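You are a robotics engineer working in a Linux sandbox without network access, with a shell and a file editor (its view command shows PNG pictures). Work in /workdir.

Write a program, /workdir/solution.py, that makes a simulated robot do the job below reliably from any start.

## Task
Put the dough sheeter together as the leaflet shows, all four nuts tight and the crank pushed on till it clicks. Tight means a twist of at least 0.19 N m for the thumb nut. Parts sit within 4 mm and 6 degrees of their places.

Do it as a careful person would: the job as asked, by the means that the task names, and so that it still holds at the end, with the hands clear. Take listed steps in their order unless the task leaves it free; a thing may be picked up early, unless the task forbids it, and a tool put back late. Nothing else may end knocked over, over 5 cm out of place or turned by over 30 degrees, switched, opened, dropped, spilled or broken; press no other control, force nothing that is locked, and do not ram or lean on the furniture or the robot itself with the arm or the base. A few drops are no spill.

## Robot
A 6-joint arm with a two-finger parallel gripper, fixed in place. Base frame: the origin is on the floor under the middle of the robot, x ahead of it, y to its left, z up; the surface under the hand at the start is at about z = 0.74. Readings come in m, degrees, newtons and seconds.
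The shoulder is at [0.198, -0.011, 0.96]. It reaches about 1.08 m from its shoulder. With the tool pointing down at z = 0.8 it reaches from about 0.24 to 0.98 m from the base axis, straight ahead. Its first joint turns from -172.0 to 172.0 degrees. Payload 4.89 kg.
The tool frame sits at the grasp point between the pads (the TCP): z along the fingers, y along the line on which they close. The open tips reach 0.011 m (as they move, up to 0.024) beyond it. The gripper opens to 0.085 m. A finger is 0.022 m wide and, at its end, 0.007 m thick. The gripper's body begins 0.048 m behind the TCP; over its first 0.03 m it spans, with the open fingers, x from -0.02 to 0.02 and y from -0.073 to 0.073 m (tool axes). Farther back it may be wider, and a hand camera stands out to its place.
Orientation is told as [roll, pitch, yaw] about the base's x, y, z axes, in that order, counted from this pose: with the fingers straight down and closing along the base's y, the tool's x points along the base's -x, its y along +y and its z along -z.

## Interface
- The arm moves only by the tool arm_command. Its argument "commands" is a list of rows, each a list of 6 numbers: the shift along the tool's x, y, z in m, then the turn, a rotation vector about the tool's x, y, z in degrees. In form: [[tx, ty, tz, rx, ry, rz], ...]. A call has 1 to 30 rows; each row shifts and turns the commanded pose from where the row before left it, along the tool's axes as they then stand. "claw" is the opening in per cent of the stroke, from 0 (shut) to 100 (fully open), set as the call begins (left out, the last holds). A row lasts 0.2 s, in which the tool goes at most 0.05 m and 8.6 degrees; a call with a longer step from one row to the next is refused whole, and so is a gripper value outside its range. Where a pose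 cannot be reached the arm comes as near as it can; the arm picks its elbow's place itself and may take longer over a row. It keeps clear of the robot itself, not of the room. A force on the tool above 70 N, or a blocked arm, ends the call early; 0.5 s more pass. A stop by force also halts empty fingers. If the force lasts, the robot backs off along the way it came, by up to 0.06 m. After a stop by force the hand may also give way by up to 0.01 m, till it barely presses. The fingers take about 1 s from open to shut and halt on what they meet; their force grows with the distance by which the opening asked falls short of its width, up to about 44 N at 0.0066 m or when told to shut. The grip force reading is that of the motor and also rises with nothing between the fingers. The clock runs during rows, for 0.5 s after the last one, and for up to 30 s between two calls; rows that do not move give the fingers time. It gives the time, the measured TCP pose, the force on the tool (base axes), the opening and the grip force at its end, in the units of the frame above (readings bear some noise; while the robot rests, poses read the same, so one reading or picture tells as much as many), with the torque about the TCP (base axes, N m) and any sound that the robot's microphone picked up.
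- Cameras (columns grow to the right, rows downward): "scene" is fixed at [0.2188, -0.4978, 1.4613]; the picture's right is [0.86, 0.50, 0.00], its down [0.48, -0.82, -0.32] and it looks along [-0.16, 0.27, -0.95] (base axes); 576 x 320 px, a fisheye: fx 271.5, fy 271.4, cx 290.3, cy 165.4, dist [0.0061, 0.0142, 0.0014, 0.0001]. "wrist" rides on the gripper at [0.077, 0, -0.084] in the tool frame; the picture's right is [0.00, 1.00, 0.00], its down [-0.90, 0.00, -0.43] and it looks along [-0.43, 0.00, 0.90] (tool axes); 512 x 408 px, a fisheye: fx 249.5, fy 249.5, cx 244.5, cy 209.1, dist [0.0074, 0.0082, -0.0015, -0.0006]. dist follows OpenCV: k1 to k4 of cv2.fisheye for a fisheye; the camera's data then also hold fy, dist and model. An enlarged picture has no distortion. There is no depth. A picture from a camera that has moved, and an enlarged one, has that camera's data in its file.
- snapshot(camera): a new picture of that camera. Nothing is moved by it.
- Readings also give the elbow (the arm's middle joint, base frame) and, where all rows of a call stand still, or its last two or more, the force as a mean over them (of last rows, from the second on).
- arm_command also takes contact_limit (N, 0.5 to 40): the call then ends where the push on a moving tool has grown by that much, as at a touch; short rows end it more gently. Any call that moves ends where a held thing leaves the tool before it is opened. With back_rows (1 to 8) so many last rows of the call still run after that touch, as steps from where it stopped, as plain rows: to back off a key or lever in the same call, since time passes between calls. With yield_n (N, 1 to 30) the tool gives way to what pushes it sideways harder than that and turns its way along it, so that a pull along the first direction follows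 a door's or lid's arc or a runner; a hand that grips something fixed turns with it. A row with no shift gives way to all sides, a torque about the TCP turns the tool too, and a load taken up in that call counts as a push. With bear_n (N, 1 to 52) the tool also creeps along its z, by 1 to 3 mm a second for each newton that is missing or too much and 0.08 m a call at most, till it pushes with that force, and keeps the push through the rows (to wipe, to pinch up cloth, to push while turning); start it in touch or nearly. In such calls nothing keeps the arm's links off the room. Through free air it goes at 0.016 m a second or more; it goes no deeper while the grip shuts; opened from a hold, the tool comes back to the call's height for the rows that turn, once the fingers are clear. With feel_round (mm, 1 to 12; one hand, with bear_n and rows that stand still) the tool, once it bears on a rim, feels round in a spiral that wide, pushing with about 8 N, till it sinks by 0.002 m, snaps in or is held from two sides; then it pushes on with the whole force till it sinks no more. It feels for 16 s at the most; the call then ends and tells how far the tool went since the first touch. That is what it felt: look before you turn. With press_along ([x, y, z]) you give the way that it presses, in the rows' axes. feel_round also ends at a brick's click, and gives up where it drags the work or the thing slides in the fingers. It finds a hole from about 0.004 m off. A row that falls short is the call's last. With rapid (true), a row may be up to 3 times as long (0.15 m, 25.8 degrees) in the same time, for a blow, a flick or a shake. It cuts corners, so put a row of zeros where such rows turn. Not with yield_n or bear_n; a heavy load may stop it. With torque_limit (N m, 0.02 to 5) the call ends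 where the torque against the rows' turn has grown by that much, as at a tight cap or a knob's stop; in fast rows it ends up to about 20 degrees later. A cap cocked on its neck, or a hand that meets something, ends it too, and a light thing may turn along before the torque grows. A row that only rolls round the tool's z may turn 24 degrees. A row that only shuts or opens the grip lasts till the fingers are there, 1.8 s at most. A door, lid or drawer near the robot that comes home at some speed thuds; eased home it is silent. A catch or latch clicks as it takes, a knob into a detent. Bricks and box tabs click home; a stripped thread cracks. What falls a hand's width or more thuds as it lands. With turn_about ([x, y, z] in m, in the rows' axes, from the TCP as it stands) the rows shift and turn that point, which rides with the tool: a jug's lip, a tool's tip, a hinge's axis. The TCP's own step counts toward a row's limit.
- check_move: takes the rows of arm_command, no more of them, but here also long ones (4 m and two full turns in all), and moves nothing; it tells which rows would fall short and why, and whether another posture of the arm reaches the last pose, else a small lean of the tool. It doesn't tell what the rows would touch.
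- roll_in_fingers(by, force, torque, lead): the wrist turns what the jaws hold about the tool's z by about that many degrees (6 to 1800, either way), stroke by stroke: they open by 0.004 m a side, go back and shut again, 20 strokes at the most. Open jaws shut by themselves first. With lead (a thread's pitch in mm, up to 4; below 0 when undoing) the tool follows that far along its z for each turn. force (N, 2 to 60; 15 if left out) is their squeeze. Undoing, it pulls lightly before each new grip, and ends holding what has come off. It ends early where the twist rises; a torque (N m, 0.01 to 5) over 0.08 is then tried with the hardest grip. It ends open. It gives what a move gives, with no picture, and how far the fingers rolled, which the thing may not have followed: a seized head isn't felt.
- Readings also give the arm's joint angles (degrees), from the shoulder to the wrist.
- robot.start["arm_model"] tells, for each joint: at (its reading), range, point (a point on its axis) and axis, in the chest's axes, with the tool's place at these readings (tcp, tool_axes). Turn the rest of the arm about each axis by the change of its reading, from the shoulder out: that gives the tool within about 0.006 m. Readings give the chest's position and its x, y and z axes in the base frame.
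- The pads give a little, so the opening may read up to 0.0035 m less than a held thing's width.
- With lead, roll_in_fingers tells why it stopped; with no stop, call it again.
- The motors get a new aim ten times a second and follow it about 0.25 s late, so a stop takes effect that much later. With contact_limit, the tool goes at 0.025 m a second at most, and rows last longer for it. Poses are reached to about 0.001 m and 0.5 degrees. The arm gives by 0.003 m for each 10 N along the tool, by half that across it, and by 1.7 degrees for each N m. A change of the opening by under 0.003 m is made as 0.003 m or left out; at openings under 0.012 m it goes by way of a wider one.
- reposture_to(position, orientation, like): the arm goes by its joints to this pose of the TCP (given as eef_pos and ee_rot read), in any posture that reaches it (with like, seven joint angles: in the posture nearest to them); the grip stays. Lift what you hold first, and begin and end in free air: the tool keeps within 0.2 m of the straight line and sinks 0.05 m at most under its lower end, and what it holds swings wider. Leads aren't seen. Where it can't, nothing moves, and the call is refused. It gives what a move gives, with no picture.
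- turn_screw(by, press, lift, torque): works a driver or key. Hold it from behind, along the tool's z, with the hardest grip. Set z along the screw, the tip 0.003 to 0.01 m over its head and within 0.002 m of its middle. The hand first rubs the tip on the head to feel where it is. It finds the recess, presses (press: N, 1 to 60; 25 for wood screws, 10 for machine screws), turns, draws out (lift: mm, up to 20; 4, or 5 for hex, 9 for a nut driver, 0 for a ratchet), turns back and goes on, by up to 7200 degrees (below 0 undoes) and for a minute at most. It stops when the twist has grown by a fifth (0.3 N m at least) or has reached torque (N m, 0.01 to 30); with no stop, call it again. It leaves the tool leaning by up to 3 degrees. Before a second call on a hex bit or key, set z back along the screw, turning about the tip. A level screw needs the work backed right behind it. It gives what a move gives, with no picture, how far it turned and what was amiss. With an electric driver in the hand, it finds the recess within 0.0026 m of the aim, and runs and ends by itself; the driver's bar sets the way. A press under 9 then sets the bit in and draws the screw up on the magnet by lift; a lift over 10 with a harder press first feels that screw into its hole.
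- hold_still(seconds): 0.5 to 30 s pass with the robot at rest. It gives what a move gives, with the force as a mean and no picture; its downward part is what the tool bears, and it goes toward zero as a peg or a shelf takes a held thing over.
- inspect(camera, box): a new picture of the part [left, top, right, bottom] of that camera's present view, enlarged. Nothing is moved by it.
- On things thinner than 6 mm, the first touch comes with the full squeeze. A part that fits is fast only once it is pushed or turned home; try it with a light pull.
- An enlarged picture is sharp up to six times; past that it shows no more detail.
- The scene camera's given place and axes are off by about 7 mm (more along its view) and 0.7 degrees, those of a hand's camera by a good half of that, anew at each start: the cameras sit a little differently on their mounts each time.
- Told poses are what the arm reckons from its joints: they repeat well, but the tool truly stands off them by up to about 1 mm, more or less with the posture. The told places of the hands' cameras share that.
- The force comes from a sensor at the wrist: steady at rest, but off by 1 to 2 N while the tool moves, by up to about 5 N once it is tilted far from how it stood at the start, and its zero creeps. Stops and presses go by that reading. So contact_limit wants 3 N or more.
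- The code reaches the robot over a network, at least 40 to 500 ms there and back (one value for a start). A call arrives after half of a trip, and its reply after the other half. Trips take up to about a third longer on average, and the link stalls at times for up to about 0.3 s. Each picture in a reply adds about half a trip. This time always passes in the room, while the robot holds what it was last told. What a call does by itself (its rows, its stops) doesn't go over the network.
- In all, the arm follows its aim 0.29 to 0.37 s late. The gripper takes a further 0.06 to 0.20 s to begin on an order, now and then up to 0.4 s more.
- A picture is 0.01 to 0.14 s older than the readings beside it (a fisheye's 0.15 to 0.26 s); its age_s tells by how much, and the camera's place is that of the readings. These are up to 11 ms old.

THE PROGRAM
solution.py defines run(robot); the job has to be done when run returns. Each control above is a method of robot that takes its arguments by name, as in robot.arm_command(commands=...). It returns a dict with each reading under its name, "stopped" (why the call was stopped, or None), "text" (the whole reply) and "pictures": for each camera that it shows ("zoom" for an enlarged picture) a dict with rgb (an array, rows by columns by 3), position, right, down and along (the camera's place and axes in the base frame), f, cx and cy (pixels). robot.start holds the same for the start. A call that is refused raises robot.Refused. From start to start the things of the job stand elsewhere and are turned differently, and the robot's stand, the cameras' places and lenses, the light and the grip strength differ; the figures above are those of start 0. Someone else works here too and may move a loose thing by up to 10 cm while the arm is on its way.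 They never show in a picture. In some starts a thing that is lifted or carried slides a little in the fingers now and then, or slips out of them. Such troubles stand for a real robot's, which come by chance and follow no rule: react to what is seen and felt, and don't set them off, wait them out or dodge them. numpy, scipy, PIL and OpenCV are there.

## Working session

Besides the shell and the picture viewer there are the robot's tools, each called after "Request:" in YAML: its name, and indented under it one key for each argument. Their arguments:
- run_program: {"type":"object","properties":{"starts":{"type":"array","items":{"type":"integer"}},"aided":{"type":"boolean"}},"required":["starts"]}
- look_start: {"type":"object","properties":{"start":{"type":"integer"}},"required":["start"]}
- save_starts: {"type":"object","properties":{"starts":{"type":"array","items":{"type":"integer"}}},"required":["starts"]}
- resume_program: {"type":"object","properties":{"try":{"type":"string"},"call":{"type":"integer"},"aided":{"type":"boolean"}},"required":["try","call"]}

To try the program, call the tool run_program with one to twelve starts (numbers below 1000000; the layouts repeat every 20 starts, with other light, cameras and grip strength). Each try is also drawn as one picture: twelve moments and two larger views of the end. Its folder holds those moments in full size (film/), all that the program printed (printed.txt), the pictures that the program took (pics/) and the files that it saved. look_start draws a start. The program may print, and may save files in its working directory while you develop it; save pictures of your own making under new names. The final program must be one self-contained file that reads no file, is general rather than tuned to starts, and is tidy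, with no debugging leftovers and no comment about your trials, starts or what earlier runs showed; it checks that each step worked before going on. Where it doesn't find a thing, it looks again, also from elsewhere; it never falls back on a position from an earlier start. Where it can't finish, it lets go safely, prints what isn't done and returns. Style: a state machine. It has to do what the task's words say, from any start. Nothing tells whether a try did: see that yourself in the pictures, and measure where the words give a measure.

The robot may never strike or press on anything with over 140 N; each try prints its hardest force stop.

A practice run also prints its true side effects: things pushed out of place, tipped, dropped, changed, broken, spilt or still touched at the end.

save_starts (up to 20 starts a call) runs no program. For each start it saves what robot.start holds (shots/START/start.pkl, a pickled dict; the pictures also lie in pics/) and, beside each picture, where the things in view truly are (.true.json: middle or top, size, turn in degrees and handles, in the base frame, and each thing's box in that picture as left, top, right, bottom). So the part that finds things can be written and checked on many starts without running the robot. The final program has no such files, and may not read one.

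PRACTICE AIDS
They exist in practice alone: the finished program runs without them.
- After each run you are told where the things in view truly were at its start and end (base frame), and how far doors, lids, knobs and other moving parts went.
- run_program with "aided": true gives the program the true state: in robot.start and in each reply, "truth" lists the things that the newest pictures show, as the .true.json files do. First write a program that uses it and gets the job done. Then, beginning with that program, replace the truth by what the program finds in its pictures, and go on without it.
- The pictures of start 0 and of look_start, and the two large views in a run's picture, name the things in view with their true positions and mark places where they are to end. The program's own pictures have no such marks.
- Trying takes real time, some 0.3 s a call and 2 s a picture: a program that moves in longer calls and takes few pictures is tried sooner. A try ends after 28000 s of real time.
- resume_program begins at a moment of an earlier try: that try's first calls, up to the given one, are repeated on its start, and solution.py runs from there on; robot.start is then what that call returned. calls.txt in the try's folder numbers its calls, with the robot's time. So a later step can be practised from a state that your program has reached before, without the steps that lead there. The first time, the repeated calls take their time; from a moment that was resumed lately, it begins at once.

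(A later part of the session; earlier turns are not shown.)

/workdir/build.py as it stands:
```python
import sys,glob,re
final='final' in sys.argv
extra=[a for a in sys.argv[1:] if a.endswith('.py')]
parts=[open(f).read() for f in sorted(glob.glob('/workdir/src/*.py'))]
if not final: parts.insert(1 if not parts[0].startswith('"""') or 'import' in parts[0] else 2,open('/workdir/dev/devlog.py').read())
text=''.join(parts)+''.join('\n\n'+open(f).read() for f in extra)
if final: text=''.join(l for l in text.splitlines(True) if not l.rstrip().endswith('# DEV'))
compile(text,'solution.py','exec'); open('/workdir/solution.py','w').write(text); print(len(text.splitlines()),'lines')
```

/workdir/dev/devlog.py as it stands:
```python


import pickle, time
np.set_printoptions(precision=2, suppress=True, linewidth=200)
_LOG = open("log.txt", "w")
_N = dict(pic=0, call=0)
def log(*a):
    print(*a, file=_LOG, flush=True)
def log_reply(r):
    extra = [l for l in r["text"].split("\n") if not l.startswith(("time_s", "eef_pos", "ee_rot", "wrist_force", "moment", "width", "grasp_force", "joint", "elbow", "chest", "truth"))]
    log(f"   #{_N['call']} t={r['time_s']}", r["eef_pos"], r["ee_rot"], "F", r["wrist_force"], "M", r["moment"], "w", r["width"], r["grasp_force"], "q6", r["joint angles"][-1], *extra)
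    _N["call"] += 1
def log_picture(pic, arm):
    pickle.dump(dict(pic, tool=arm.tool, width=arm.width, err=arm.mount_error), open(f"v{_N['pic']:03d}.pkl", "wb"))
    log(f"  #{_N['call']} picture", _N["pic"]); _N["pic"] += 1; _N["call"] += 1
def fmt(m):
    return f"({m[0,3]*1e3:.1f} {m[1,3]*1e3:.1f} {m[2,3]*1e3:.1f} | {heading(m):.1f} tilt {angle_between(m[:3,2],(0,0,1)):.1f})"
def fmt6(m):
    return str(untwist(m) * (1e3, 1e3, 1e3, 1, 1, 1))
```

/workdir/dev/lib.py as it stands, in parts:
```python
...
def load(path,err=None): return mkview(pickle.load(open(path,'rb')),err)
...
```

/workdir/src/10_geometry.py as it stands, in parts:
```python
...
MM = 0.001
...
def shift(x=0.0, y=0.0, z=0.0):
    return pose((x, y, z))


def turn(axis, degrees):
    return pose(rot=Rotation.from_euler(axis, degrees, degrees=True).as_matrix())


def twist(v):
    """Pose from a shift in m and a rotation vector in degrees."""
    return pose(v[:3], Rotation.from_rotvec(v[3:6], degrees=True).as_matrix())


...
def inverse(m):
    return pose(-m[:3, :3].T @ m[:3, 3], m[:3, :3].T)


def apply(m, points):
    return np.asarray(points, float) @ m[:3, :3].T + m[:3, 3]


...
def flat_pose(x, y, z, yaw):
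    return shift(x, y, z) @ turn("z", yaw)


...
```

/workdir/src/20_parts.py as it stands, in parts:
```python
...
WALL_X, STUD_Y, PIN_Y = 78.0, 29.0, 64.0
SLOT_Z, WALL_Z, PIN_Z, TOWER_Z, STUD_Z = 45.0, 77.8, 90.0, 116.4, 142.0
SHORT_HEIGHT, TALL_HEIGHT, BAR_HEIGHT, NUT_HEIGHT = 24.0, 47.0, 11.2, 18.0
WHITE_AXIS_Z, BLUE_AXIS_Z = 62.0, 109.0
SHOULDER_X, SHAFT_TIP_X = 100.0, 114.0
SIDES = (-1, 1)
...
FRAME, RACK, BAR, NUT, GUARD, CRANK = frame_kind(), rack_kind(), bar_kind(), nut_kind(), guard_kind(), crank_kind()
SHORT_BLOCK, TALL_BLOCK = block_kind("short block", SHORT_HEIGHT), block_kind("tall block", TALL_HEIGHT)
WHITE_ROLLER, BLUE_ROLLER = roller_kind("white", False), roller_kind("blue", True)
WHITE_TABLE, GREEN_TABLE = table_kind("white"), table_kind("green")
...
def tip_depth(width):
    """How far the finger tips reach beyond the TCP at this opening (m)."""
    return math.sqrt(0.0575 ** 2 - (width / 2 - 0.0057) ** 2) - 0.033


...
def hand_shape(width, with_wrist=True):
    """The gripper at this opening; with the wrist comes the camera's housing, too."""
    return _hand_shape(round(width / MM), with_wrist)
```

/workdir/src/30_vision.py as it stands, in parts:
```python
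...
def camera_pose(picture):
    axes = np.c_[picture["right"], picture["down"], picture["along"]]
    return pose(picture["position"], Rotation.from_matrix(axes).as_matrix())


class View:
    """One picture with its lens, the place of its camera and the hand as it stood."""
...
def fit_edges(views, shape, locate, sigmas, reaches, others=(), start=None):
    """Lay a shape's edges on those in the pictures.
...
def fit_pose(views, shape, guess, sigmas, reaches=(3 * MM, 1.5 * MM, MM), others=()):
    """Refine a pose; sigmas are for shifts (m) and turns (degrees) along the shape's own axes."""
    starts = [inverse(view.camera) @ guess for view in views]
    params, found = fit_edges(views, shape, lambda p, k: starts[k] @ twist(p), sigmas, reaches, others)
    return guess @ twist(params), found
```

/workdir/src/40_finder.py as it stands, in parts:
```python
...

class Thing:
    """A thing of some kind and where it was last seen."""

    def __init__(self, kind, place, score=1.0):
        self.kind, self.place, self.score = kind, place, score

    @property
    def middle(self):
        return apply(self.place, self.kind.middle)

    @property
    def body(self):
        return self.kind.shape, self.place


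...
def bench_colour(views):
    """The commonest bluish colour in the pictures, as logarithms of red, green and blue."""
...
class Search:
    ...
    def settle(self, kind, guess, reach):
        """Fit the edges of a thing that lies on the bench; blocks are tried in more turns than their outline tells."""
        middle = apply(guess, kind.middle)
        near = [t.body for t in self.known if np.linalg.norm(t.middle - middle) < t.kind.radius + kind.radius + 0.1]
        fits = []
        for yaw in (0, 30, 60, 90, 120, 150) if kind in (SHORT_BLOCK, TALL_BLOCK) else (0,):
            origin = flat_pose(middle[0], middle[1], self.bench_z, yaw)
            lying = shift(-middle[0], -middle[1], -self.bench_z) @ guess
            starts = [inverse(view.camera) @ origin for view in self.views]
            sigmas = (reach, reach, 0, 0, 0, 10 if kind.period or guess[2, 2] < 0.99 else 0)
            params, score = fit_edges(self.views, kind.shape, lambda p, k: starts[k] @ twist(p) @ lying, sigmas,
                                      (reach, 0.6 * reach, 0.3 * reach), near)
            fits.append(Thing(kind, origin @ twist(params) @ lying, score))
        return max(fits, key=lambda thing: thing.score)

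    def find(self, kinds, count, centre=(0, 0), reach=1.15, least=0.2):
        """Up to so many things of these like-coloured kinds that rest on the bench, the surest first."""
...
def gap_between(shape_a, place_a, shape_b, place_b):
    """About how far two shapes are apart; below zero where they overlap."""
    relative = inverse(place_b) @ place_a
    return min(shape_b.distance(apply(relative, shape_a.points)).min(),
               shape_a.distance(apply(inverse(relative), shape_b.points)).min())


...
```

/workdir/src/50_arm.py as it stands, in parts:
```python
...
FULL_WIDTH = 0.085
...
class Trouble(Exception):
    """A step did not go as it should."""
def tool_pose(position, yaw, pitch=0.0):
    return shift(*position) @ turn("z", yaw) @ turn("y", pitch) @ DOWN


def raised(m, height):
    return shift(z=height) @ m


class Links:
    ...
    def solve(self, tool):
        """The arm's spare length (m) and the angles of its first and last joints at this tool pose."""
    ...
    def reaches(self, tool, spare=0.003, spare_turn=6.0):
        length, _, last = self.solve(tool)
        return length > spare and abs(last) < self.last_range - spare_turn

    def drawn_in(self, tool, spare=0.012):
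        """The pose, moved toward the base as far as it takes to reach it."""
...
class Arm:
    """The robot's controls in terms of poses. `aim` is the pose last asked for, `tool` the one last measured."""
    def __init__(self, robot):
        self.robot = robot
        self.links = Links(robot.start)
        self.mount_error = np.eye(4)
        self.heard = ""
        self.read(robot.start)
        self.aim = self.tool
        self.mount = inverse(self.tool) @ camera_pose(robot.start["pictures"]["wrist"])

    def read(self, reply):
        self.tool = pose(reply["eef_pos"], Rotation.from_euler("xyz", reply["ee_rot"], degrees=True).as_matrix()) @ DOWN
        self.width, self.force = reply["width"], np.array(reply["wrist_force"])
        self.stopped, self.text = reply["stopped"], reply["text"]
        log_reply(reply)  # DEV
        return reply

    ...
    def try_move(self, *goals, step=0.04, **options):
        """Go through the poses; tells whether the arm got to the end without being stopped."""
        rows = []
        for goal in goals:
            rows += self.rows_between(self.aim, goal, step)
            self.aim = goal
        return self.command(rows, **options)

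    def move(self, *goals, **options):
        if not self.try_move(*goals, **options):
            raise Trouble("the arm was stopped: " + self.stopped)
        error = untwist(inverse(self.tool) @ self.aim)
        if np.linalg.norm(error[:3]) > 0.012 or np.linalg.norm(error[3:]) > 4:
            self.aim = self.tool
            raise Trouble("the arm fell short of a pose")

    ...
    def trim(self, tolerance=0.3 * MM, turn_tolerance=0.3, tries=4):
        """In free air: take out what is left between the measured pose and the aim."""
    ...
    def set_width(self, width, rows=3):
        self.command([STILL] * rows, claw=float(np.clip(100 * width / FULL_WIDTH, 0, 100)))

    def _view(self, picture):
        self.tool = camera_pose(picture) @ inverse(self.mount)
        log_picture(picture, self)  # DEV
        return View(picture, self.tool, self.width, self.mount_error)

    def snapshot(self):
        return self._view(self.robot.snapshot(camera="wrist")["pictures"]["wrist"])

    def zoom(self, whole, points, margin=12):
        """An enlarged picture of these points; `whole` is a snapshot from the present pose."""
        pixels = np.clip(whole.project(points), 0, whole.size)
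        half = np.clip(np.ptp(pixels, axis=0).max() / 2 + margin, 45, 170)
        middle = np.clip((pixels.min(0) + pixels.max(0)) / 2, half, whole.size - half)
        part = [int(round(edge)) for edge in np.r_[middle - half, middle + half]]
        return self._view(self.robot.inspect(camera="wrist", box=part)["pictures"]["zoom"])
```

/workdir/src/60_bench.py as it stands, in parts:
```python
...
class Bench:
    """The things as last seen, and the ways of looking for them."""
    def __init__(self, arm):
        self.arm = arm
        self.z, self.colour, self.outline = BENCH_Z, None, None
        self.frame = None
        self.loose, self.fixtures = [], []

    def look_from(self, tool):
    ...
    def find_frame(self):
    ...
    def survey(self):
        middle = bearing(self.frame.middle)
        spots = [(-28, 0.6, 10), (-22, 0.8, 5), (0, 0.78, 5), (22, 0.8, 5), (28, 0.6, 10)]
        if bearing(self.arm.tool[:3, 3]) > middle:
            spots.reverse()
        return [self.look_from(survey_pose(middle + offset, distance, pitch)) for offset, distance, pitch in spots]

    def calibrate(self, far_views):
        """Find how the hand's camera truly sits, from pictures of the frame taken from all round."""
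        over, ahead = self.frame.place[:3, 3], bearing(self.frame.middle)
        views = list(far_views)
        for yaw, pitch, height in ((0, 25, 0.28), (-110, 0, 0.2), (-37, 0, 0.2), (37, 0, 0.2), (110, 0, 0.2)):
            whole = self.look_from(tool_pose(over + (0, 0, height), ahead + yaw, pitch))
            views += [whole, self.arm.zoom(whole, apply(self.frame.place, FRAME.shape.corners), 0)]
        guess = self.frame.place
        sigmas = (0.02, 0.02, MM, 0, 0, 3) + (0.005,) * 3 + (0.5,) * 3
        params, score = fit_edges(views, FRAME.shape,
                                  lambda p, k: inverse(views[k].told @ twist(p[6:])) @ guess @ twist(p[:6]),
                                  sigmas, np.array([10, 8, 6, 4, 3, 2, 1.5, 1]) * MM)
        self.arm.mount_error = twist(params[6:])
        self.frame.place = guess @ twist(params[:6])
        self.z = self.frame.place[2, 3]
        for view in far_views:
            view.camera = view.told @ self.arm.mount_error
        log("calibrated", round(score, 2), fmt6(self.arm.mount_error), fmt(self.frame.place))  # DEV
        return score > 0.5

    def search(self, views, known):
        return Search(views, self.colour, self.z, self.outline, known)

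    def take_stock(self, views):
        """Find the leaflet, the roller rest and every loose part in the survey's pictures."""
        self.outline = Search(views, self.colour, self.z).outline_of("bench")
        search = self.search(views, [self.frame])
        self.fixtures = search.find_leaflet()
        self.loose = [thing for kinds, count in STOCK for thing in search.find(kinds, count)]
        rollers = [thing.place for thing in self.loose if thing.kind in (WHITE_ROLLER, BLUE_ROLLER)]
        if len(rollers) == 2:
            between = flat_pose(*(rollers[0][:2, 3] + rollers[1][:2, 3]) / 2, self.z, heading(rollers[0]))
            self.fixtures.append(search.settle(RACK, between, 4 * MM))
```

```bash
cd /workdir; python3 - <<'E'
s=open('src/50_arm.py').read()
a=s.index("    def zoom(")
s=s[:a]+'''    def zoom(self, points, margin=12):
        """An enlarged picture of these points."""
        lens = self.lens
        pixels = np.clip(lens.pixels(apply(inverse(self.tool @ self.mount @ self.mount_error), points)), 0, lens.size)
        half = np.clip(np.ptp(pixels, axis=0).max() / 2 + margin, 45, 170)
        middle = np.clip((pixels.min(0) + pixels.max(0)) / 2, half, lens.size - half)
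        part = [int(round(edge)) for edge in np.r_[middle - half, middle + half]]
        return self._view(self.robot.inspect(camera="wrist", box=part)["pictures"]["zoom"])
'''
s=s.replace('''        self.mount = inverse(self.tool) @ camera_pose(robot.start["pictures"]["wrist"])
''','''        self.lens = View(robot.start["pictures"]["wrist"], self.tool, self.width, self.mount_error)
        self.mount = inverse(self.tool) @ self.lens.told
''')
open('src/50_arm.py','w').write(s)

s=open('src/40_finder.py').read()
s=s.replace('''        for yaw in (0, 30, 60, 90, 120, 150) if kind in (SHORT_BLOCK, TALL_BLOCK) else (0,):''','''        for yaw in LIKE_TURNS.get(kind, (0,)):''')
s=s.replace('''        """Fit the edges of a thing that lies on the bench; blocks are tried in more turns than their outline tells."""''','''        """Fit the edges of a thing that lies on the bench, also in the turns that its outline does not tell apart."""''')
s=s.replace('''

class Thing:''','''LIKE_TURNS = {SHORT_BLOCK: range(0, 180, 30), TALL_BLOCK: range(0, 180, 30), WHITE_TABLE: (0, 180),
              GREEN_TABLE: (0, 180)}


class Thing:''',1)
open('src/40_finder.py','w').write(s)

s=open('src/60_bench.py').read()
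s=s.replace("self.arm.zoom(whole, apply(self.frame.place, FRAME.shape.corners), 0)","self.arm.zoom(self.frame.corners, 0)")
s=s.replace('''        self.loose, self.fixtures = [], []
''','''        self.loose, self.fixtures, self.fitted = [], [], []

    @property
    def sheeter(self):
        """The frame and the parts that are on it."""
        return [self.frame] + [Thing(kind, self.frame.place @ place) for kind, place in self.fitted]

    def around(self, point, reach, but=None):
        return [thing for thing in self.sheeter + self.fixtures + self.loose
                if thing is not but and np.linalg.norm(thing.middle - point) < reach + thing.kind.radius]
''')
s=s.replace("search = self.search(views, [self.frame])","search = self.search(views, self.sheeter)")
s+='''
    def track(self, thing, views, reach=4 * MM, others=()):
        """Fit a thing where it was last seen; tells whether it is still there."""
        others = [other.body for other in self.around(thing.middle, 0.15, thing)] + list(others)
        sigmas = (reach, reach, 0.3 * MM, 0, 0, 5 if thing.kind.period else 0)
        place, score = fit_pose(views, thing.kind.shape, thing.place, sigmas, (reach, reach / 2, MM), others)
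        log("  track", thing.kind.name, round(score, 2), fmt6(inverse(thing.place) @ place))  # DEV
        if score > 0.42:
            thing.place, thing.score = place, score
        return score > 0.42

    def clearance(self, tools, width, but=None):
        """The least gap between the hand at these poses and the things around it."""
        hand = hand_shape(width)
        return min([gap_between(hand, tool, *thing.body) for tool in tools
                    for thing in self.around(tool[:3, 3], 0.11, but)], default=1.0)
'''
open('src/60_bench.py','w').write(s)
s=open('src/40_finder.py').read()
s=s.replace('''    @property
    def body''','''    @property
    def corners(self):
        return apply(self.place, self.kind.shape.corners)

    @property
    def body''')
open('src/40_finder.py','w').write(s)
E
cat > src/70_steps.py <<'E'


# ---------------------------------------------------------------- the leaflet's steps and the grips

class Grip:
    """Where the finger tips take a part (mm, its axes), how the hand is turned, and the part's width there."""

    def __init__(self, tips, yaw, width):
        self.width = width * MM
        self.tool = raised(tool_pose(np.array(tips) * MM, yaw), tip_depth(self.width))


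ROLLER_GRIPS = [Grip((-8, 0, -12), yaw, 44) for yaw in (0, 180)]
TABLE_GRIPS = [Grip((s * 56, -13, 8), t * 90, 6) for s in SIDES for t in SIDES]
GRIPS = {SHORT_BLOCK: [Grip((0, 0, 12), 90, 28)], TALL_BLOCK: [Grip((0, 0, 30), 90, 28)],
         WHITE_ROLLER: ROLLER_GRIPS, BLUE_ROLLER: ROLLER_GRIPS, BAR: [Grip((0, 0, 2.5), 0, 80)],
         NUT: [Grip((0, 0, 7), 0, 26)], WHITE_TABLE: TABLE_GRIPS, GREEN_TABLE: TABLE_GRIPS,
         GUARD: [Grip((0, 0, 15), 0, 13)], CRANK: [Grip((12, 0, -7), yaw, 22) for yaw in (0, 180)]}


class Step:
    """A part and its place on the frame. It comes in along `way` and can first touch `entry` mm before its place."""

    def __init__(self, kind, place, entry, yaw=0.0, way=(0, 0, -1), berth=0.0):
        self.kind, self.goal = kind, flat_pose(*np.array(place) * MM, yaw)
        self.entry, self.way, self.berth = entry * MM, np.array(way, float), berth * MM

    def short_of(self, distance):
        return shift(*-self.way * distance) @ self.goal


BAR_TOP_Z = TOWER_Z + BAR_HEIGHT
STEPS = ([Step(SHORT_BLOCK, (s * WALL_X, 0, SLOT_Z), TOWER_Z - SLOT_Z) for s in SIDES]
         + [Step(WHITE_ROLLER, (0, 0, WHITE_AXIS_Z), TOWER_Z + 5 - WHITE_AXIS_Z)]
         + [Step(TALL_BLOCK, (s * WALL_X, 0, SLOT_Z + SHORT_HEIGHT), TALL_HEIGHT) for s in SIDES]
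         + [Step(BLUE_ROLLER, (0, 0, BLUE_AXIS_Z), TOWER_Z + 22 - BLUE_AXIS_Z)]
         + [Step(BAR, (s * WALL_X, 0, TOWER_Z), STUD_Z - TOWER_Z) for s in SIDES]
         + [Step(NUT, (s * WALL_X, s * t * STUD_Y, BAR_TOP_Z), STUD_Z - BAR_TOP_Z) for t in SIDES for s in SIDES]
         + [Step(WHITE_TABLE, (0, -PIN_Y, WALL_Z), PIN_Z - WALL_Z, berth=8),
            Step(GREEN_TABLE, (0, PIN_Y, WALL_Z), PIN_Z - WALL_Z, yaw=180, berth=8),
            Step(GUARD, (0, 0, BAR_TOP_Z), 18),
            Step(CRANK, (SHOULDER_X, 0, BLUE_AXIS_Z), SHAFT_TIP_X - SHOULDER_X, way=(-1, 0, 0))])


def like_turns(kind):
    """The turns about its upright axis after which a part is as it was."""
    return [turn("z", yaw) for yaw in np.arange(0, 360, kind.period or 22.5)]
E
cat > src/80_job.py <<'E'


# ---------------------------------------------------------------- the job

CARRY_HEIGHT = 0.185


class Job:
    """A state machine: each state is a method that returns the next state."""

    def __init__(self, robot):
        self.arm = Arm(robot)
        self.bench = Bench(self.arm)
        self.todo = list(STEPS)
        self.part = self.grip = self.held = None
        self.pick_turn = self.put_turn = None
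        self.opening = FULL_WIDTH

    @property
    def step(self):
        return self.todo[0]

    def run(self, state=None):
        state = state or self.get_bearings
        while state:
            log("==", state.__name__, self.step.kind.name if self.todo else "", f"call {_N['call'] - 1}")  # DEV
            dev_state(self, state)  # DEV
            state = state()

    # -------- ways

    def hang(self):
        """How far the fingers or what they hold reach below the TCP."""
        return max(0.024, apply(self.held, self.part.kind.shape.corners)[:, 2].max() if self.held is not None else 0)

    def way_up(self, tool):
        """Poses from this one up to the height at which the hand passes over the sheeter."""
        height, links = self.bench.z + CARRY_HEIGHT + self.hang() - tool[2, 3], self.arm.links
        if height < 0.01:
            return []
        top = links.drawn_in(raised(tool, height))
        if height < 0.07 or np.allclose(top[:2, 3], tool[:2, 3]):
            return [top]
        return [links.drawn_in(raised(tool, 0.06), 0.002), top]

    def travel(self, goal, **options):
        step = 0.045 if self.held is None else 0.035
        self.arm.move(*self.way_up(self.arm.aim), *self.way_up(goal)[::-1], goal, step=step, **options)

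    def pick_pose(self):
        return self.part.place @ self.pick_turn @ self.grip.tool

    def put_pose(self, short):
        return self.bench.frame.place @ self.step.short_of(short) @ self.put_turn @ inverse(self.held)

    def best_turn(self, place, grip, openings, but):
        """Of the like turns of a part at this place, the one where the hand has most room: (worth, turn, opening)."""
        best = (-1.0, None, None)
        for like in like_turns(self.step.kind):
            tool = place @ like @ grip.tool
            if self.arm.links.reaches(tool):
                way = [tool, raised(tool, 0.025), raised(tool, 0.06)] + self.way_up(tool)
                for narrowing, opening in enumerate(openings):
                    room = min(self.bench.clearance(way, opening, but), 8 * MM)
                    worth = room - narrowing * MM - abs(self.arm.links.solve(tool)[2]) * 0.01 * MM
                    best = max(best, (worth, like, opening), key=lambda option: option[0])
                    if room == 8 * MM:
                        break
        return best

    def plan_grip(self):
        options = []
        for grip in GRIPS[self.step.kind]:
            openings = sorted({min(grip.width + extra * MM, FULL_WIDTH) for extra in (18, 11, 6)}, reverse=True)
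            pick = self.best_turn(self.part.place, grip, openings, self.part)
            put = self.best_turn(self.bench.frame.place @ self.step.goal, grip, openings[-1:], self.part)
            log("  grip", round(pick[0] * 1e3, 1), pick[2], round(put[0] * 1e3, 1))  # DEV
            options.append((min(pick[0], put[0]) + 0.2 * max(pick[0], put[0]), grip, pick[1], put[1], pick[2]))
        worth, self.grip, self.pick_turn, self.put_turn, self.opening = max(options, key=lambda option: option[0])
        return worth > -0.1

    # -------- states

    def get_bearings(self):
        bench = self.bench
        if not bench.find_frame():
            raise Trouble("the frame was not found")
        views = bench.survey()
        bench.colour = bench_colour(views)
        bench.frame = bench.search(views, ()).find((FRAME,), 1, bench.frame.middle, 0.2)[0]
        bench.calibrate(views)
        bench.take_stock(views)
        log("stock", *[f"\n  {t.kind.name} {t.score:.2f} {fmt(t.place)}" for t in bench.fixtures + bench.loose])  # DEV
        return self.choose_part

    def choose_part(self):
        if not self.todo:
            return None
        goal = (self.bench.frame.place @ self.step.goal)[:3, 3]
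        parts = [thing for thing in self.bench.loose if thing.kind is self.step.kind]
        self.part = min(parts, key=lambda thing: np.linalg.norm(thing.middle - goal))
        self.plan_grip()
        return self.approach

    def approach(self):
        arm = self.arm
        self.travel(self.way_up(self.pick_pose())[-1], claw=100 * self.opening / FULL_WIDTH)
        arm.rest()
        if not self.bench.track(self.part, [arm.snapshot()]):
            raise Trouble("the part is gone")
        return self.pick

    def pick(self):
        arm = self.arm
        over = self.part.corners[:, 2].max() + 0.045 - self.pick_pose()[2, 3]
        arm.move(raised(self.pick_pose(), over))
        arm.rest()
        if not self.bench.track(self.part, [arm.zoom(self.part.corners)]):
            raise Trouble("the part is gone")
        arm.move(raised(self.pick_pose(), over - 0.018))
        arm.trim(0.7 * MM, 1.0)
        arm.move(self.pick_pose(), step=0.005, contact_limit=6)
        arm.trim(0.5 * MM, 0.7)
        arm.set_width(0, rows=5)
        log("  gripped", arm.width, fmt6(inverse(self.pick_pose()) @ arm.tool))  # DEV
        self.held = inverse(self.grip.tool)
        self.bench.loose.remove(self.part)
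        return self.carry

    def see_held(self, view):
        pads = shift(z=tip_depth(self.grip.width) - 0.006)
        start, rest = inverse(view.camera) @ view.tool @ pads, inverse(pads) @ self.held
        params, score = fit_edges([view], self.step.kind.shape, lambda p, k: start @ twist(p) @ rest,
                                  (2 * MM, 0.5 * MM, MM, 0.5, 2, 0.7), (3 * MM, 1.5 * MM, MM, 0.6 * MM))
        self.held = pads @ twist(params) @ rest
        log("  held", round(score, 2), params * (1e3, 1e3, 1e3, 1, 1, 1))  # DEV

    def carry(self):
        arm, step = self.arm, self.step
        arm.move(raised(arm.aim, 0.02), step=0.008)
        arm.rest()
        self.see_held(arm.zoom(apply(arm.tool @ self.held, step.kind.shape.corners)))
        hover = self.put_pose(step.entry + 0.006)
        outward = apply(self.bench.frame.place @ step.goal, (0, -step.berth, 0)) - (self.bench.frame.place @ step.goal)[:3, 3]
        self.travel(shift(*outward) @ hover)
        if step.berth:
            arm.move(hover)
        return self.align

    def align(self):
        arm, step, frame = self.arm, self.step, self.bench.frame
        arm.rest()
        corners = step.kind.shape.corners
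        whole = arm.snapshot()
        close = arm.zoom(np.vstack([apply(arm.tool @ self.held, corners),
                                    apply(frame.place @ step.short_of(step.entry - 0.015), corners)]), 25)
        self.see_held(close)
        others = [thing.body for thing in self.bench.sheeter[1:]] + [(step.kind.shape, arm.tool @ self.held)]
        place, score = fit_pose([whole, close], FRAME.shape, frame.place, (3 * MM, 3 * MM, MM, 0.1, 0.1, 2),
                                (4 * MM, 2 * MM, MM, 0.7 * MM), others)
        log("  frame", round(score, 2), fmt6(inverse(frame.place) @ place))  # DEV
        frame.place = place
        arm.move(self.put_pose(step.entry + 0.003))
        arm.trim()
        return self.insert

    def insert(self):
        arm, step = self.arm, self.step
        for attempt in range(4):
            arm.try_move(self.put_pose(-0.004), step=0.003, contact_limit=6)
            error = inverse(self.bench.frame.place @ step.goal @ self.put_turn) @ arm.tool @ self.held
            log("  at", fmt6(error), arm.force)  # DEV
            if error[2, 3] < 0.002:
                return self.release
        raise Trouble("stuck")

    def release(self):
        arm, step = self.arm, self.step
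        arm.set_width(self.grip.width + 0.006)
        self.held = None
        arm.move(*self.way_up(arm.aim), step=0.02)
        arm.rest()
        placed = Thing(step.kind, self.bench.frame.place @ step.goal)
        place, score = fit_pose([arm.zoom(placed.corners, 25)], step.kind.shape, placed.place, (MM, MM, MM, 1, 1, 1),
                                others=[thing.body for thing in self.bench.sheeter])
        log("  placed", round(score, 2), fmt6(inverse(placed.place) @ place))  # DEV
        self.bench.fitted.append((step.kind, step.goal))
        self.todo.pop(0)
        return self.choose_part
E
cat >> dev/devlog.py <<'E'
def dev_state(job, state):
    kinds = {k.name: k for k in globals().values() if isinstance(k, Kind)}
    class P(pickle.Pickler):
        def persistent_id(self, o):
            if o is job.arm.robot: return ("robot", 0)
            if isinstance(o, Kind): return ("kind", o.name)
            if isinstance(o, Step) and o in STEPS: return ("step", STEPS.index(o))
            if isinstance(o, Grip):
                for k, gs in GRIPS.items():
                    if o in gs: return ("grip", (k.name, gs.index(o)))
            if isinstance(o, Thing): return ("thing", (id(o), o.kind.name, {a: b for a, b in vars(o).items() if a != "kind"}))
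    d = dict(job={k: v for k, v in vars(job).items() if k not in ("arm", "bench") and not callable(v)}, bench={k: v for k, v in vars(job.bench).items() if k != "arm"},
             arm=dict(aim=job.arm.aim, mount_error=job.arm.mount_error), state=state.__name__)
    P(open(f"state{_N['call'] - 1:04d}.pkl", "wb")).dump(d)
def dev_restore(job, path):
    kinds = {k.name: k for k in globals().values() if isinstance(k, Kind)}; things = {}
    class U(pickle.Unpickler):
        def persistent_load(self, p):
            t, v = p
            if t == "kind": return kinds[v]
            if t == "step": return STEPS[v]
            if t == "grip": return GRIPS[kinds[v[0]]][v[1]]
            if t == "thing":
                if v[0] not in things: things[v[0]] = Thing(kinds[v[1]], None); vars(things[v[0]]).update(v[2])
                return things[v[0]]
    d = U(path).load()
    vars(job).update(d["job"]); vars(job.bench).update(d["bench"]); vars(job.arm).update(d["arm"])
    return getattr(job, d["state"])
E
cat > dev/x1.py <<'E'
def run(robot):
    job=Job(robot); job.todo=job.todo[:8]
    try: job.run()
    except Trouble as e: print(e)
E
python3 build.py dev/x1.py
```

```text
1264 lines
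```

Request:
run_program:
  starts: [19]

```text
start 19: the program ran to its end; ended at 94 s after 64 calls; force stops 0; side effects: sh short1 is still touched; picture: runs/011_start19/film.png
truly, at the start (base frame, m): sheeter frame middle [0.434, -0.428, 0.811], turned -133.0 degrees; short bearing block middle [0.449, -0.08, 0.752], turned 29.0 degrees; tall bearing block middle [0.392, -0.191, 0.763], turned -150.0 degrees; clamp bar middle [0.632, -0.248, 0.751], turned -30.0 degrees; short bearing block middle [0.303, -0.554, 0.752], turned 4.0 degrees; tall bearing block middle [0.051, -0.491, 0.763], turned 50.0 degrees; clamp bar middle [0.248, -0.411, 0.751], turned 114.0 degrees; white roller middle [0.601, -0.178, 0.771], turned -50.0 degrees; blue roller middle [0.542, -0.117, 0.771], turned -50.0 degrees; green dough table middle [0.804, -0.242, 0.753], turned -108.0 degrees; white dough table middle [0.171, -0.619, 0.753], turned 57.0 degrees; finger guard middle [0.088, -0.541, 0.756], turned -135.0 degrees; thumb nut middle [0.377, -0.582, 0.749], turned 118.0 degrees; thumb nut middle [0.493, -0.569, 0.749], turned -123.0 degrees; thumb nut middle [0.396, -0.638, 0.749], turned -161.0 degrees; thumb nut middle [0.145, -0.399, 0.749], turned -121.0 degrees
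truly, at the end (base frame, m): sheeter frame middle [0.434, -0.428, 0.811], turned -133.0 degrees; short bearing block middle [0.449, -0.08, 0.752], turned 29.0 degrees; tall bearing block middle [0.392, -0.191, 0.763], turned -150.0 degrees; clamp bar middle [0.632, -0.248, 0.751], turned -30.0 degrees; short bearing block middle [0.486, -0.371, 0.806], turned 47.0 degrees; tall bearing block middle [0.051, -0.491, 0.763], turned 50.0 degrees; clamp bar middle [0.248, -0.411, 0.751], turned 114.0 degrees; white roller middle [0.601, -0.178, 0.771], turned -50.0 degrees; blue roller middle [0.542, -0.117, 0.771], turned -50.0 degrees; green dough table middle [0.804, -0.242, 0.753], turned -108.0 degrees; white dough table middle [0.171, -0.619, 0.753], turned 57.0 degrees; finger guard middle [0.088, -0.541, 0.756], turned -135.0 degrees; thumb nut middle [0.377, -0.582, 0.749], turned 118.0 degrees; thumb nut middle [0.493, -0.569, 0.749], turned -123.0 degrees; thumb nut middle [0.396, -0.638, 0.749], turned -161.0 degrees; thumb nut middle [0.145, -0.399, 0.749], turned -121.0 degrees
stuck
```

```bash
cd /workdir; ls; ls runs | tail -5; cat runs/011_start19/log.txt | cut -c1-260 | tail -80
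```

```text
build.py
dev
pics
runs
shots
solution.py
src
start0
sv
009_start2
009_start3
009_start4
010_start19
011_start19
  blue roller 0.81 (544.3 -115.6 770.7 | -140.6 tilt 0.0) 
  white roller 0.80 (597.7 -180.4 770.7 | -140.4 tilt 0.0) 
  finger guard 0.75 (88.7 -540.1 739.7 | 44.8 tilt 0.0) 
  green dough table 0.82 (807.1 -243.7 739.7 | -108.1 tilt 0.0) 
  white dough table 0.80 (167.6 -615.7 739.7 | 57.2 tilt 0.0) 
  crank 0.64 (311.5 -231.8 750.7 | -113.1 tilt 0.0) 
  clamp bar 0.78 (247.9 -411.6 739.7 | 114.7 tilt 0.0) 
  clamp bar 0.84 (632.0 -248.6 739.7 | 150.0 tilt 0.0) 
  tall block 0.62 (449.4 -77.0 739.7 | 31.6 tilt 0.0) 
  tall block 0.62 (391.9 -191.0 739.7 | 31.3 tilt 0.0) 
  short block 0.59 (302.7 -554.2 739.7 | 3.6 tilt 0.0) 
  short block 0.56 (47.3 -489.9 739.7 | 50.2 tilt 0.0) 
  thumb nut 0.79 (377.7 -581.5 739.7 | 0.0 tilt 0.0) 
  thumb nut 0.73 (492.5 -568.9 739.7 | 0.0 tilt 0.0) 
  thumb nut 0.73 (395.3 -637.7 739.7 | 0.0 tilt 0.0) 
  thumb nut 0.73 (145.3 -399.1 739.7 | 0.0 tilt 0.0)
== choose_part short block call 39
  grip 7.9 0.046 2.8
== approach short block call 39
  cmd 22 [  85.47 -104.44   -8.7     0.      0.    152.02] {'claw': 54.11764705882352}
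   #40 t=59.6 [0.3023, -0.5543, 0.9488] [0.2, -0.1, -86.5] F [0.0, -0.3, 0.1] M [0.06, 0.0, -0.02] w 0.0465 0.1 q6 7.2
   #41 t=60.8 [0.3023, -0.5543, 0.9487] [0.2, -0.1, -86.4] F [-0.1, -0.3, 0.0] M [0.05, 0.0, -0.03] w 0.0465 0.1 q6 7.2 mean force: [0.03, -0.2, 0.12]
  #42 picture 16
  track short block 0.68 [-0.03  0.82  0.04  0.    0.   -0.02]
== pick short block call 42
  cmd 6 [  0.82  -0.03 139.96   0.     0.     0.02] {}
   #43 t=62.8 [0.3028, -0.5536, 0.8084] [0.2, -0.1, -86.4] F [0.2, -0.1, 0.5] M [0.02, 0.01, 0.01] w 0.0465 0.1 q6 7.2
   #44 t=63.9 [0.3028, -0.5537, 0.8085] [0.2, -0.1, -86.4] F [0.2, -0.1, 0.1] M [0.0, 0.02, 0.02] w 0.0465 0.0 q6 7.2 mean force: [0.15, -0.1, 0.24]
  #45 picture 17
  track short block 0.92 [ 0.23 -1.05 -0.    0.    0.    0.81]
  cmd 1 [-1.05  0.23 18.    0.    0.   -0.81] {}
   #46 t=64.9 [0.3028, -0.5545, 0.7911] [0.1, 0.1, -85.5] F [-0.4, -0.4, 0.3] M [0.06, -0.04, 0.0] w 0.0465 0.1 q6 6.3
  trim [ 0.08  0.12  0.37  0.1  -0.1   0.12]
  cmd 6 [ 0.   0.  15.1  0.   0.   0. ] {'contact_limit': 6}
   #47 t=66.8 [0.3028, -0.5545, 0.7758] [0.2, 0.0, -85.5] F [-0.3, -0.1, 0.7] M [0.0, -0.04, 0.01] w 0.0465 0.0 q6 6.3
  trim [ 0.09  0.12  0.17  0.2  -0.    0.12]
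  cmd 5 [0. 0. 0. 0. 0. 0.] {'claw': 0.0}
   #48 t=69.1 [0.3028, -0.5544, 0.7757] [0.2, 0.0, -85.5] F [-0.4, 0.0, 0.6] M [0.01, -0.02, 0.01] w 0.028 38.6 q6 6.3 mean force: [-0.35, 0.04, 0.7]
  gripped 0.028 [ 0.01 -0.11 -0.07 -0.2   0.   -0.12]
== carry short block call 48
  cmd 5 [  0.   0. -20.   0.   0.   0.] {}
   #49 t=70.8 [0.3031, -0.5544, 0.7956] [0.1, 0.1, -85.5] F [0.0, -0.2, -1.2] M [0.02, 0.0, -0.01] w 0.028 38.7 q6 6.3
   #50 t=71.9 [0.3031, -0.5544, 0.7955] [0.2, 0.1, -85.5] F [0.1, 0.0, -1.2] M [-0.01, 0.02, 0.0] w 0.028 38.5 q6 6.3 mean force: [0.05, -0.15, -1.19]
  #51 picture 18
  held 0.85 [-0.89  0.02  1.28  0.1  -0.62  0.21]
  cmd 21 [  92.16  236.09 -103.17    0.13    0.66  -42.81] {}
   #52 t=76.9 [0.4867, -0.3704, 0.899] [0.0, 0.7, -42.7] F [0.0, -0.4, -0.2] M [0.05, 0.0, 0.01] w 0.028 38.8 q6 -11.9
== align short block call 52
   #53 t=78.0 [0.4867, -0.3704, 0.8988] [0.0, 0.6, -42.7] F [-0.1, -0.2, -0.2] M [0.03, -0.01, 0.0] w 0.028 39.2 q6 -11.9 mean force: [-0.04, -0.29, -0.26]
  #54 picture 19
  #55 picture 20
  held 0.81 [ 0.16  0.   -0.1  -0.03 -0.39 -0.02]
  frame 0.71 [ 0.41 -0.08 -0.04  0.   -0.07 -0.2 ]
  cmd 1 [-0.49 -0.2   3.24  0.1   0.38  0.22] {}
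   #56 t=79.1 [0.4867, -0.3703, 0.8957] [0.0, 0.6, -42.7] F [-0.1, -0.3, -0.3] M [0.03, -0.01, 0.03] w 0.028 38.5 q6 -11.9
  trim [-0.71 -0.62 -0.35 -0.    0.4   0.33]
  cmd 3 [-0.57 -0.49 -0.28 -0.    0.32  0.26] {}
   #57 t=80.4 [0.4862, -0.3714, 0.8962] [-0.2, 1.1, -43.2] F [0.3, 0.2, -0.4] M [-0.04, 0.04, 0.02] w 0.028 39.0 q6 -11.3 mean force: [0.05, 0.2, -0.26]
  trim [-0.34  0.53  0.15 -0.2  -0.1  -0.17]
  cmd 3 [-0.27  0.43  0.12 -0.16 -0.08 -0.14] {}
   #58 t=81.8 [0.4872, -0.3719, 0.896] [0.3, 1.3, -43.2] F [0.2, -0.1, -0.1] M [0.0, 0.03, -0.01] w 0.028 38.8 q6 -11.5 mean force: [0.18, -0.04, -0.26]
  trim [ 0.74  0.21 -0.02  0.3  -0.3  -0.17]
  cmd 3 [ 0.59  0.17 -0.02  0.24 -0.24 -0.14] {}
   #59 t=83.1 [0.4876, -0.3707, 0.8957] [-0.2, 1.1, -42.7] F [-0.1, -0.2, -0.4] M [0.01, 0.0, 0.0] w 0.028 38.8 q6 -11.7 mean force: [-0.14, 0.02, -0.27]
  trim [ 0.22 -0.94 -0.33 -0.2  -0.1   0.33]
  cmd 3 [ 0.18 -0.75 -0.27 -0.16 -0.08  0.26] {}
   #60 t=84.4 [0.4863, -0.3712, 0.896] [0.0, 0.8, -43.1] F [0.0, -0.2, -0.5] M [0.02, 0.01, -0.01] w 0.028 38.7 q6 -11.6 mean force: [0.12, -0.05, -0.57]
== insert short block call 60
  cmd 29 [-1.38 -0.1  78.39  0.   -0.   -0.  ] {'contact_limit': 6}
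   #61 t=89.5 [0.4868, -0.3713, 0.8415] [0.0, 0.2, -43.0] F [3.3, -1.5, -2.2] M [-0.05, -0.12, 0.02] w 0.028 38.9 q6 -11.8 stopped in row 22: the force on the tool changed by as much as was asked; the commanded pose now lies on the row's line, as far along as 
  at [-0.03  0.55 19.87  0.8   0.    0.03] [ 3.3 -1.5 -2.2]
  cmd 10 [-0.2  -0.05 23.86  0.    0.8   0.03] {'contact_limit': 6}
   #62 t=91.0 [0.4867, -0.3718, 0.8362] [0.1, 0.5, -42.9] F [4.1, -2.5, -2.8] M [-0.09, -0.11, 0.03] w 0.028 39.4 q6 -11.9 stopped in row 5: the force on the tool changed by as much as was asked; the commanded pose now lies on the row's line, as far along as t
  at [ 0.34  0.63 14.57  0.5   0.1   0.13] [ 4.1 -2.5 -2.8]
  cmd 9 [ 0.06  0.36 18.56  0.1   0.5   0.13] {'contact_limit': 6}
   #63 t=92.7 [0.487, -0.3718, 0.8313] [0.3, 0.9, -43.0] F [4.0, -2.4, -2.5] M [-0.01, -0.1, 0.06] w 0.028 39.0 q6 -11.8 stopped in row 6: the force on the tool changed by as much as was asked; the commanded pose now lies on the row's line, as far along as the
  at [-0.    0.59  9.66  0.1   0.3   0.02] [ 4.  -2.4 -2.5]
  cmd 7 [ 0.29  0.14 13.67  0.3   0.1   0.03] {'contact_limit': 6}
   #64 t=94.1 [0.487, -0.3717, 0.8294] [0.0, 0.8, -42.9] F [3.3, -1.5, -2.4] M [-0.02, -0.11, 0.04] w 0.028 39.0 q6 -11.8 stopped in row 4: the force on the tool changed by as much as was asked; the commanded pose now lies on the row's line, as far along as th
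  at [0.11 0.58 7.76 0.2  0.   0.13] [ 3.3 -1.5 -2.4]
```

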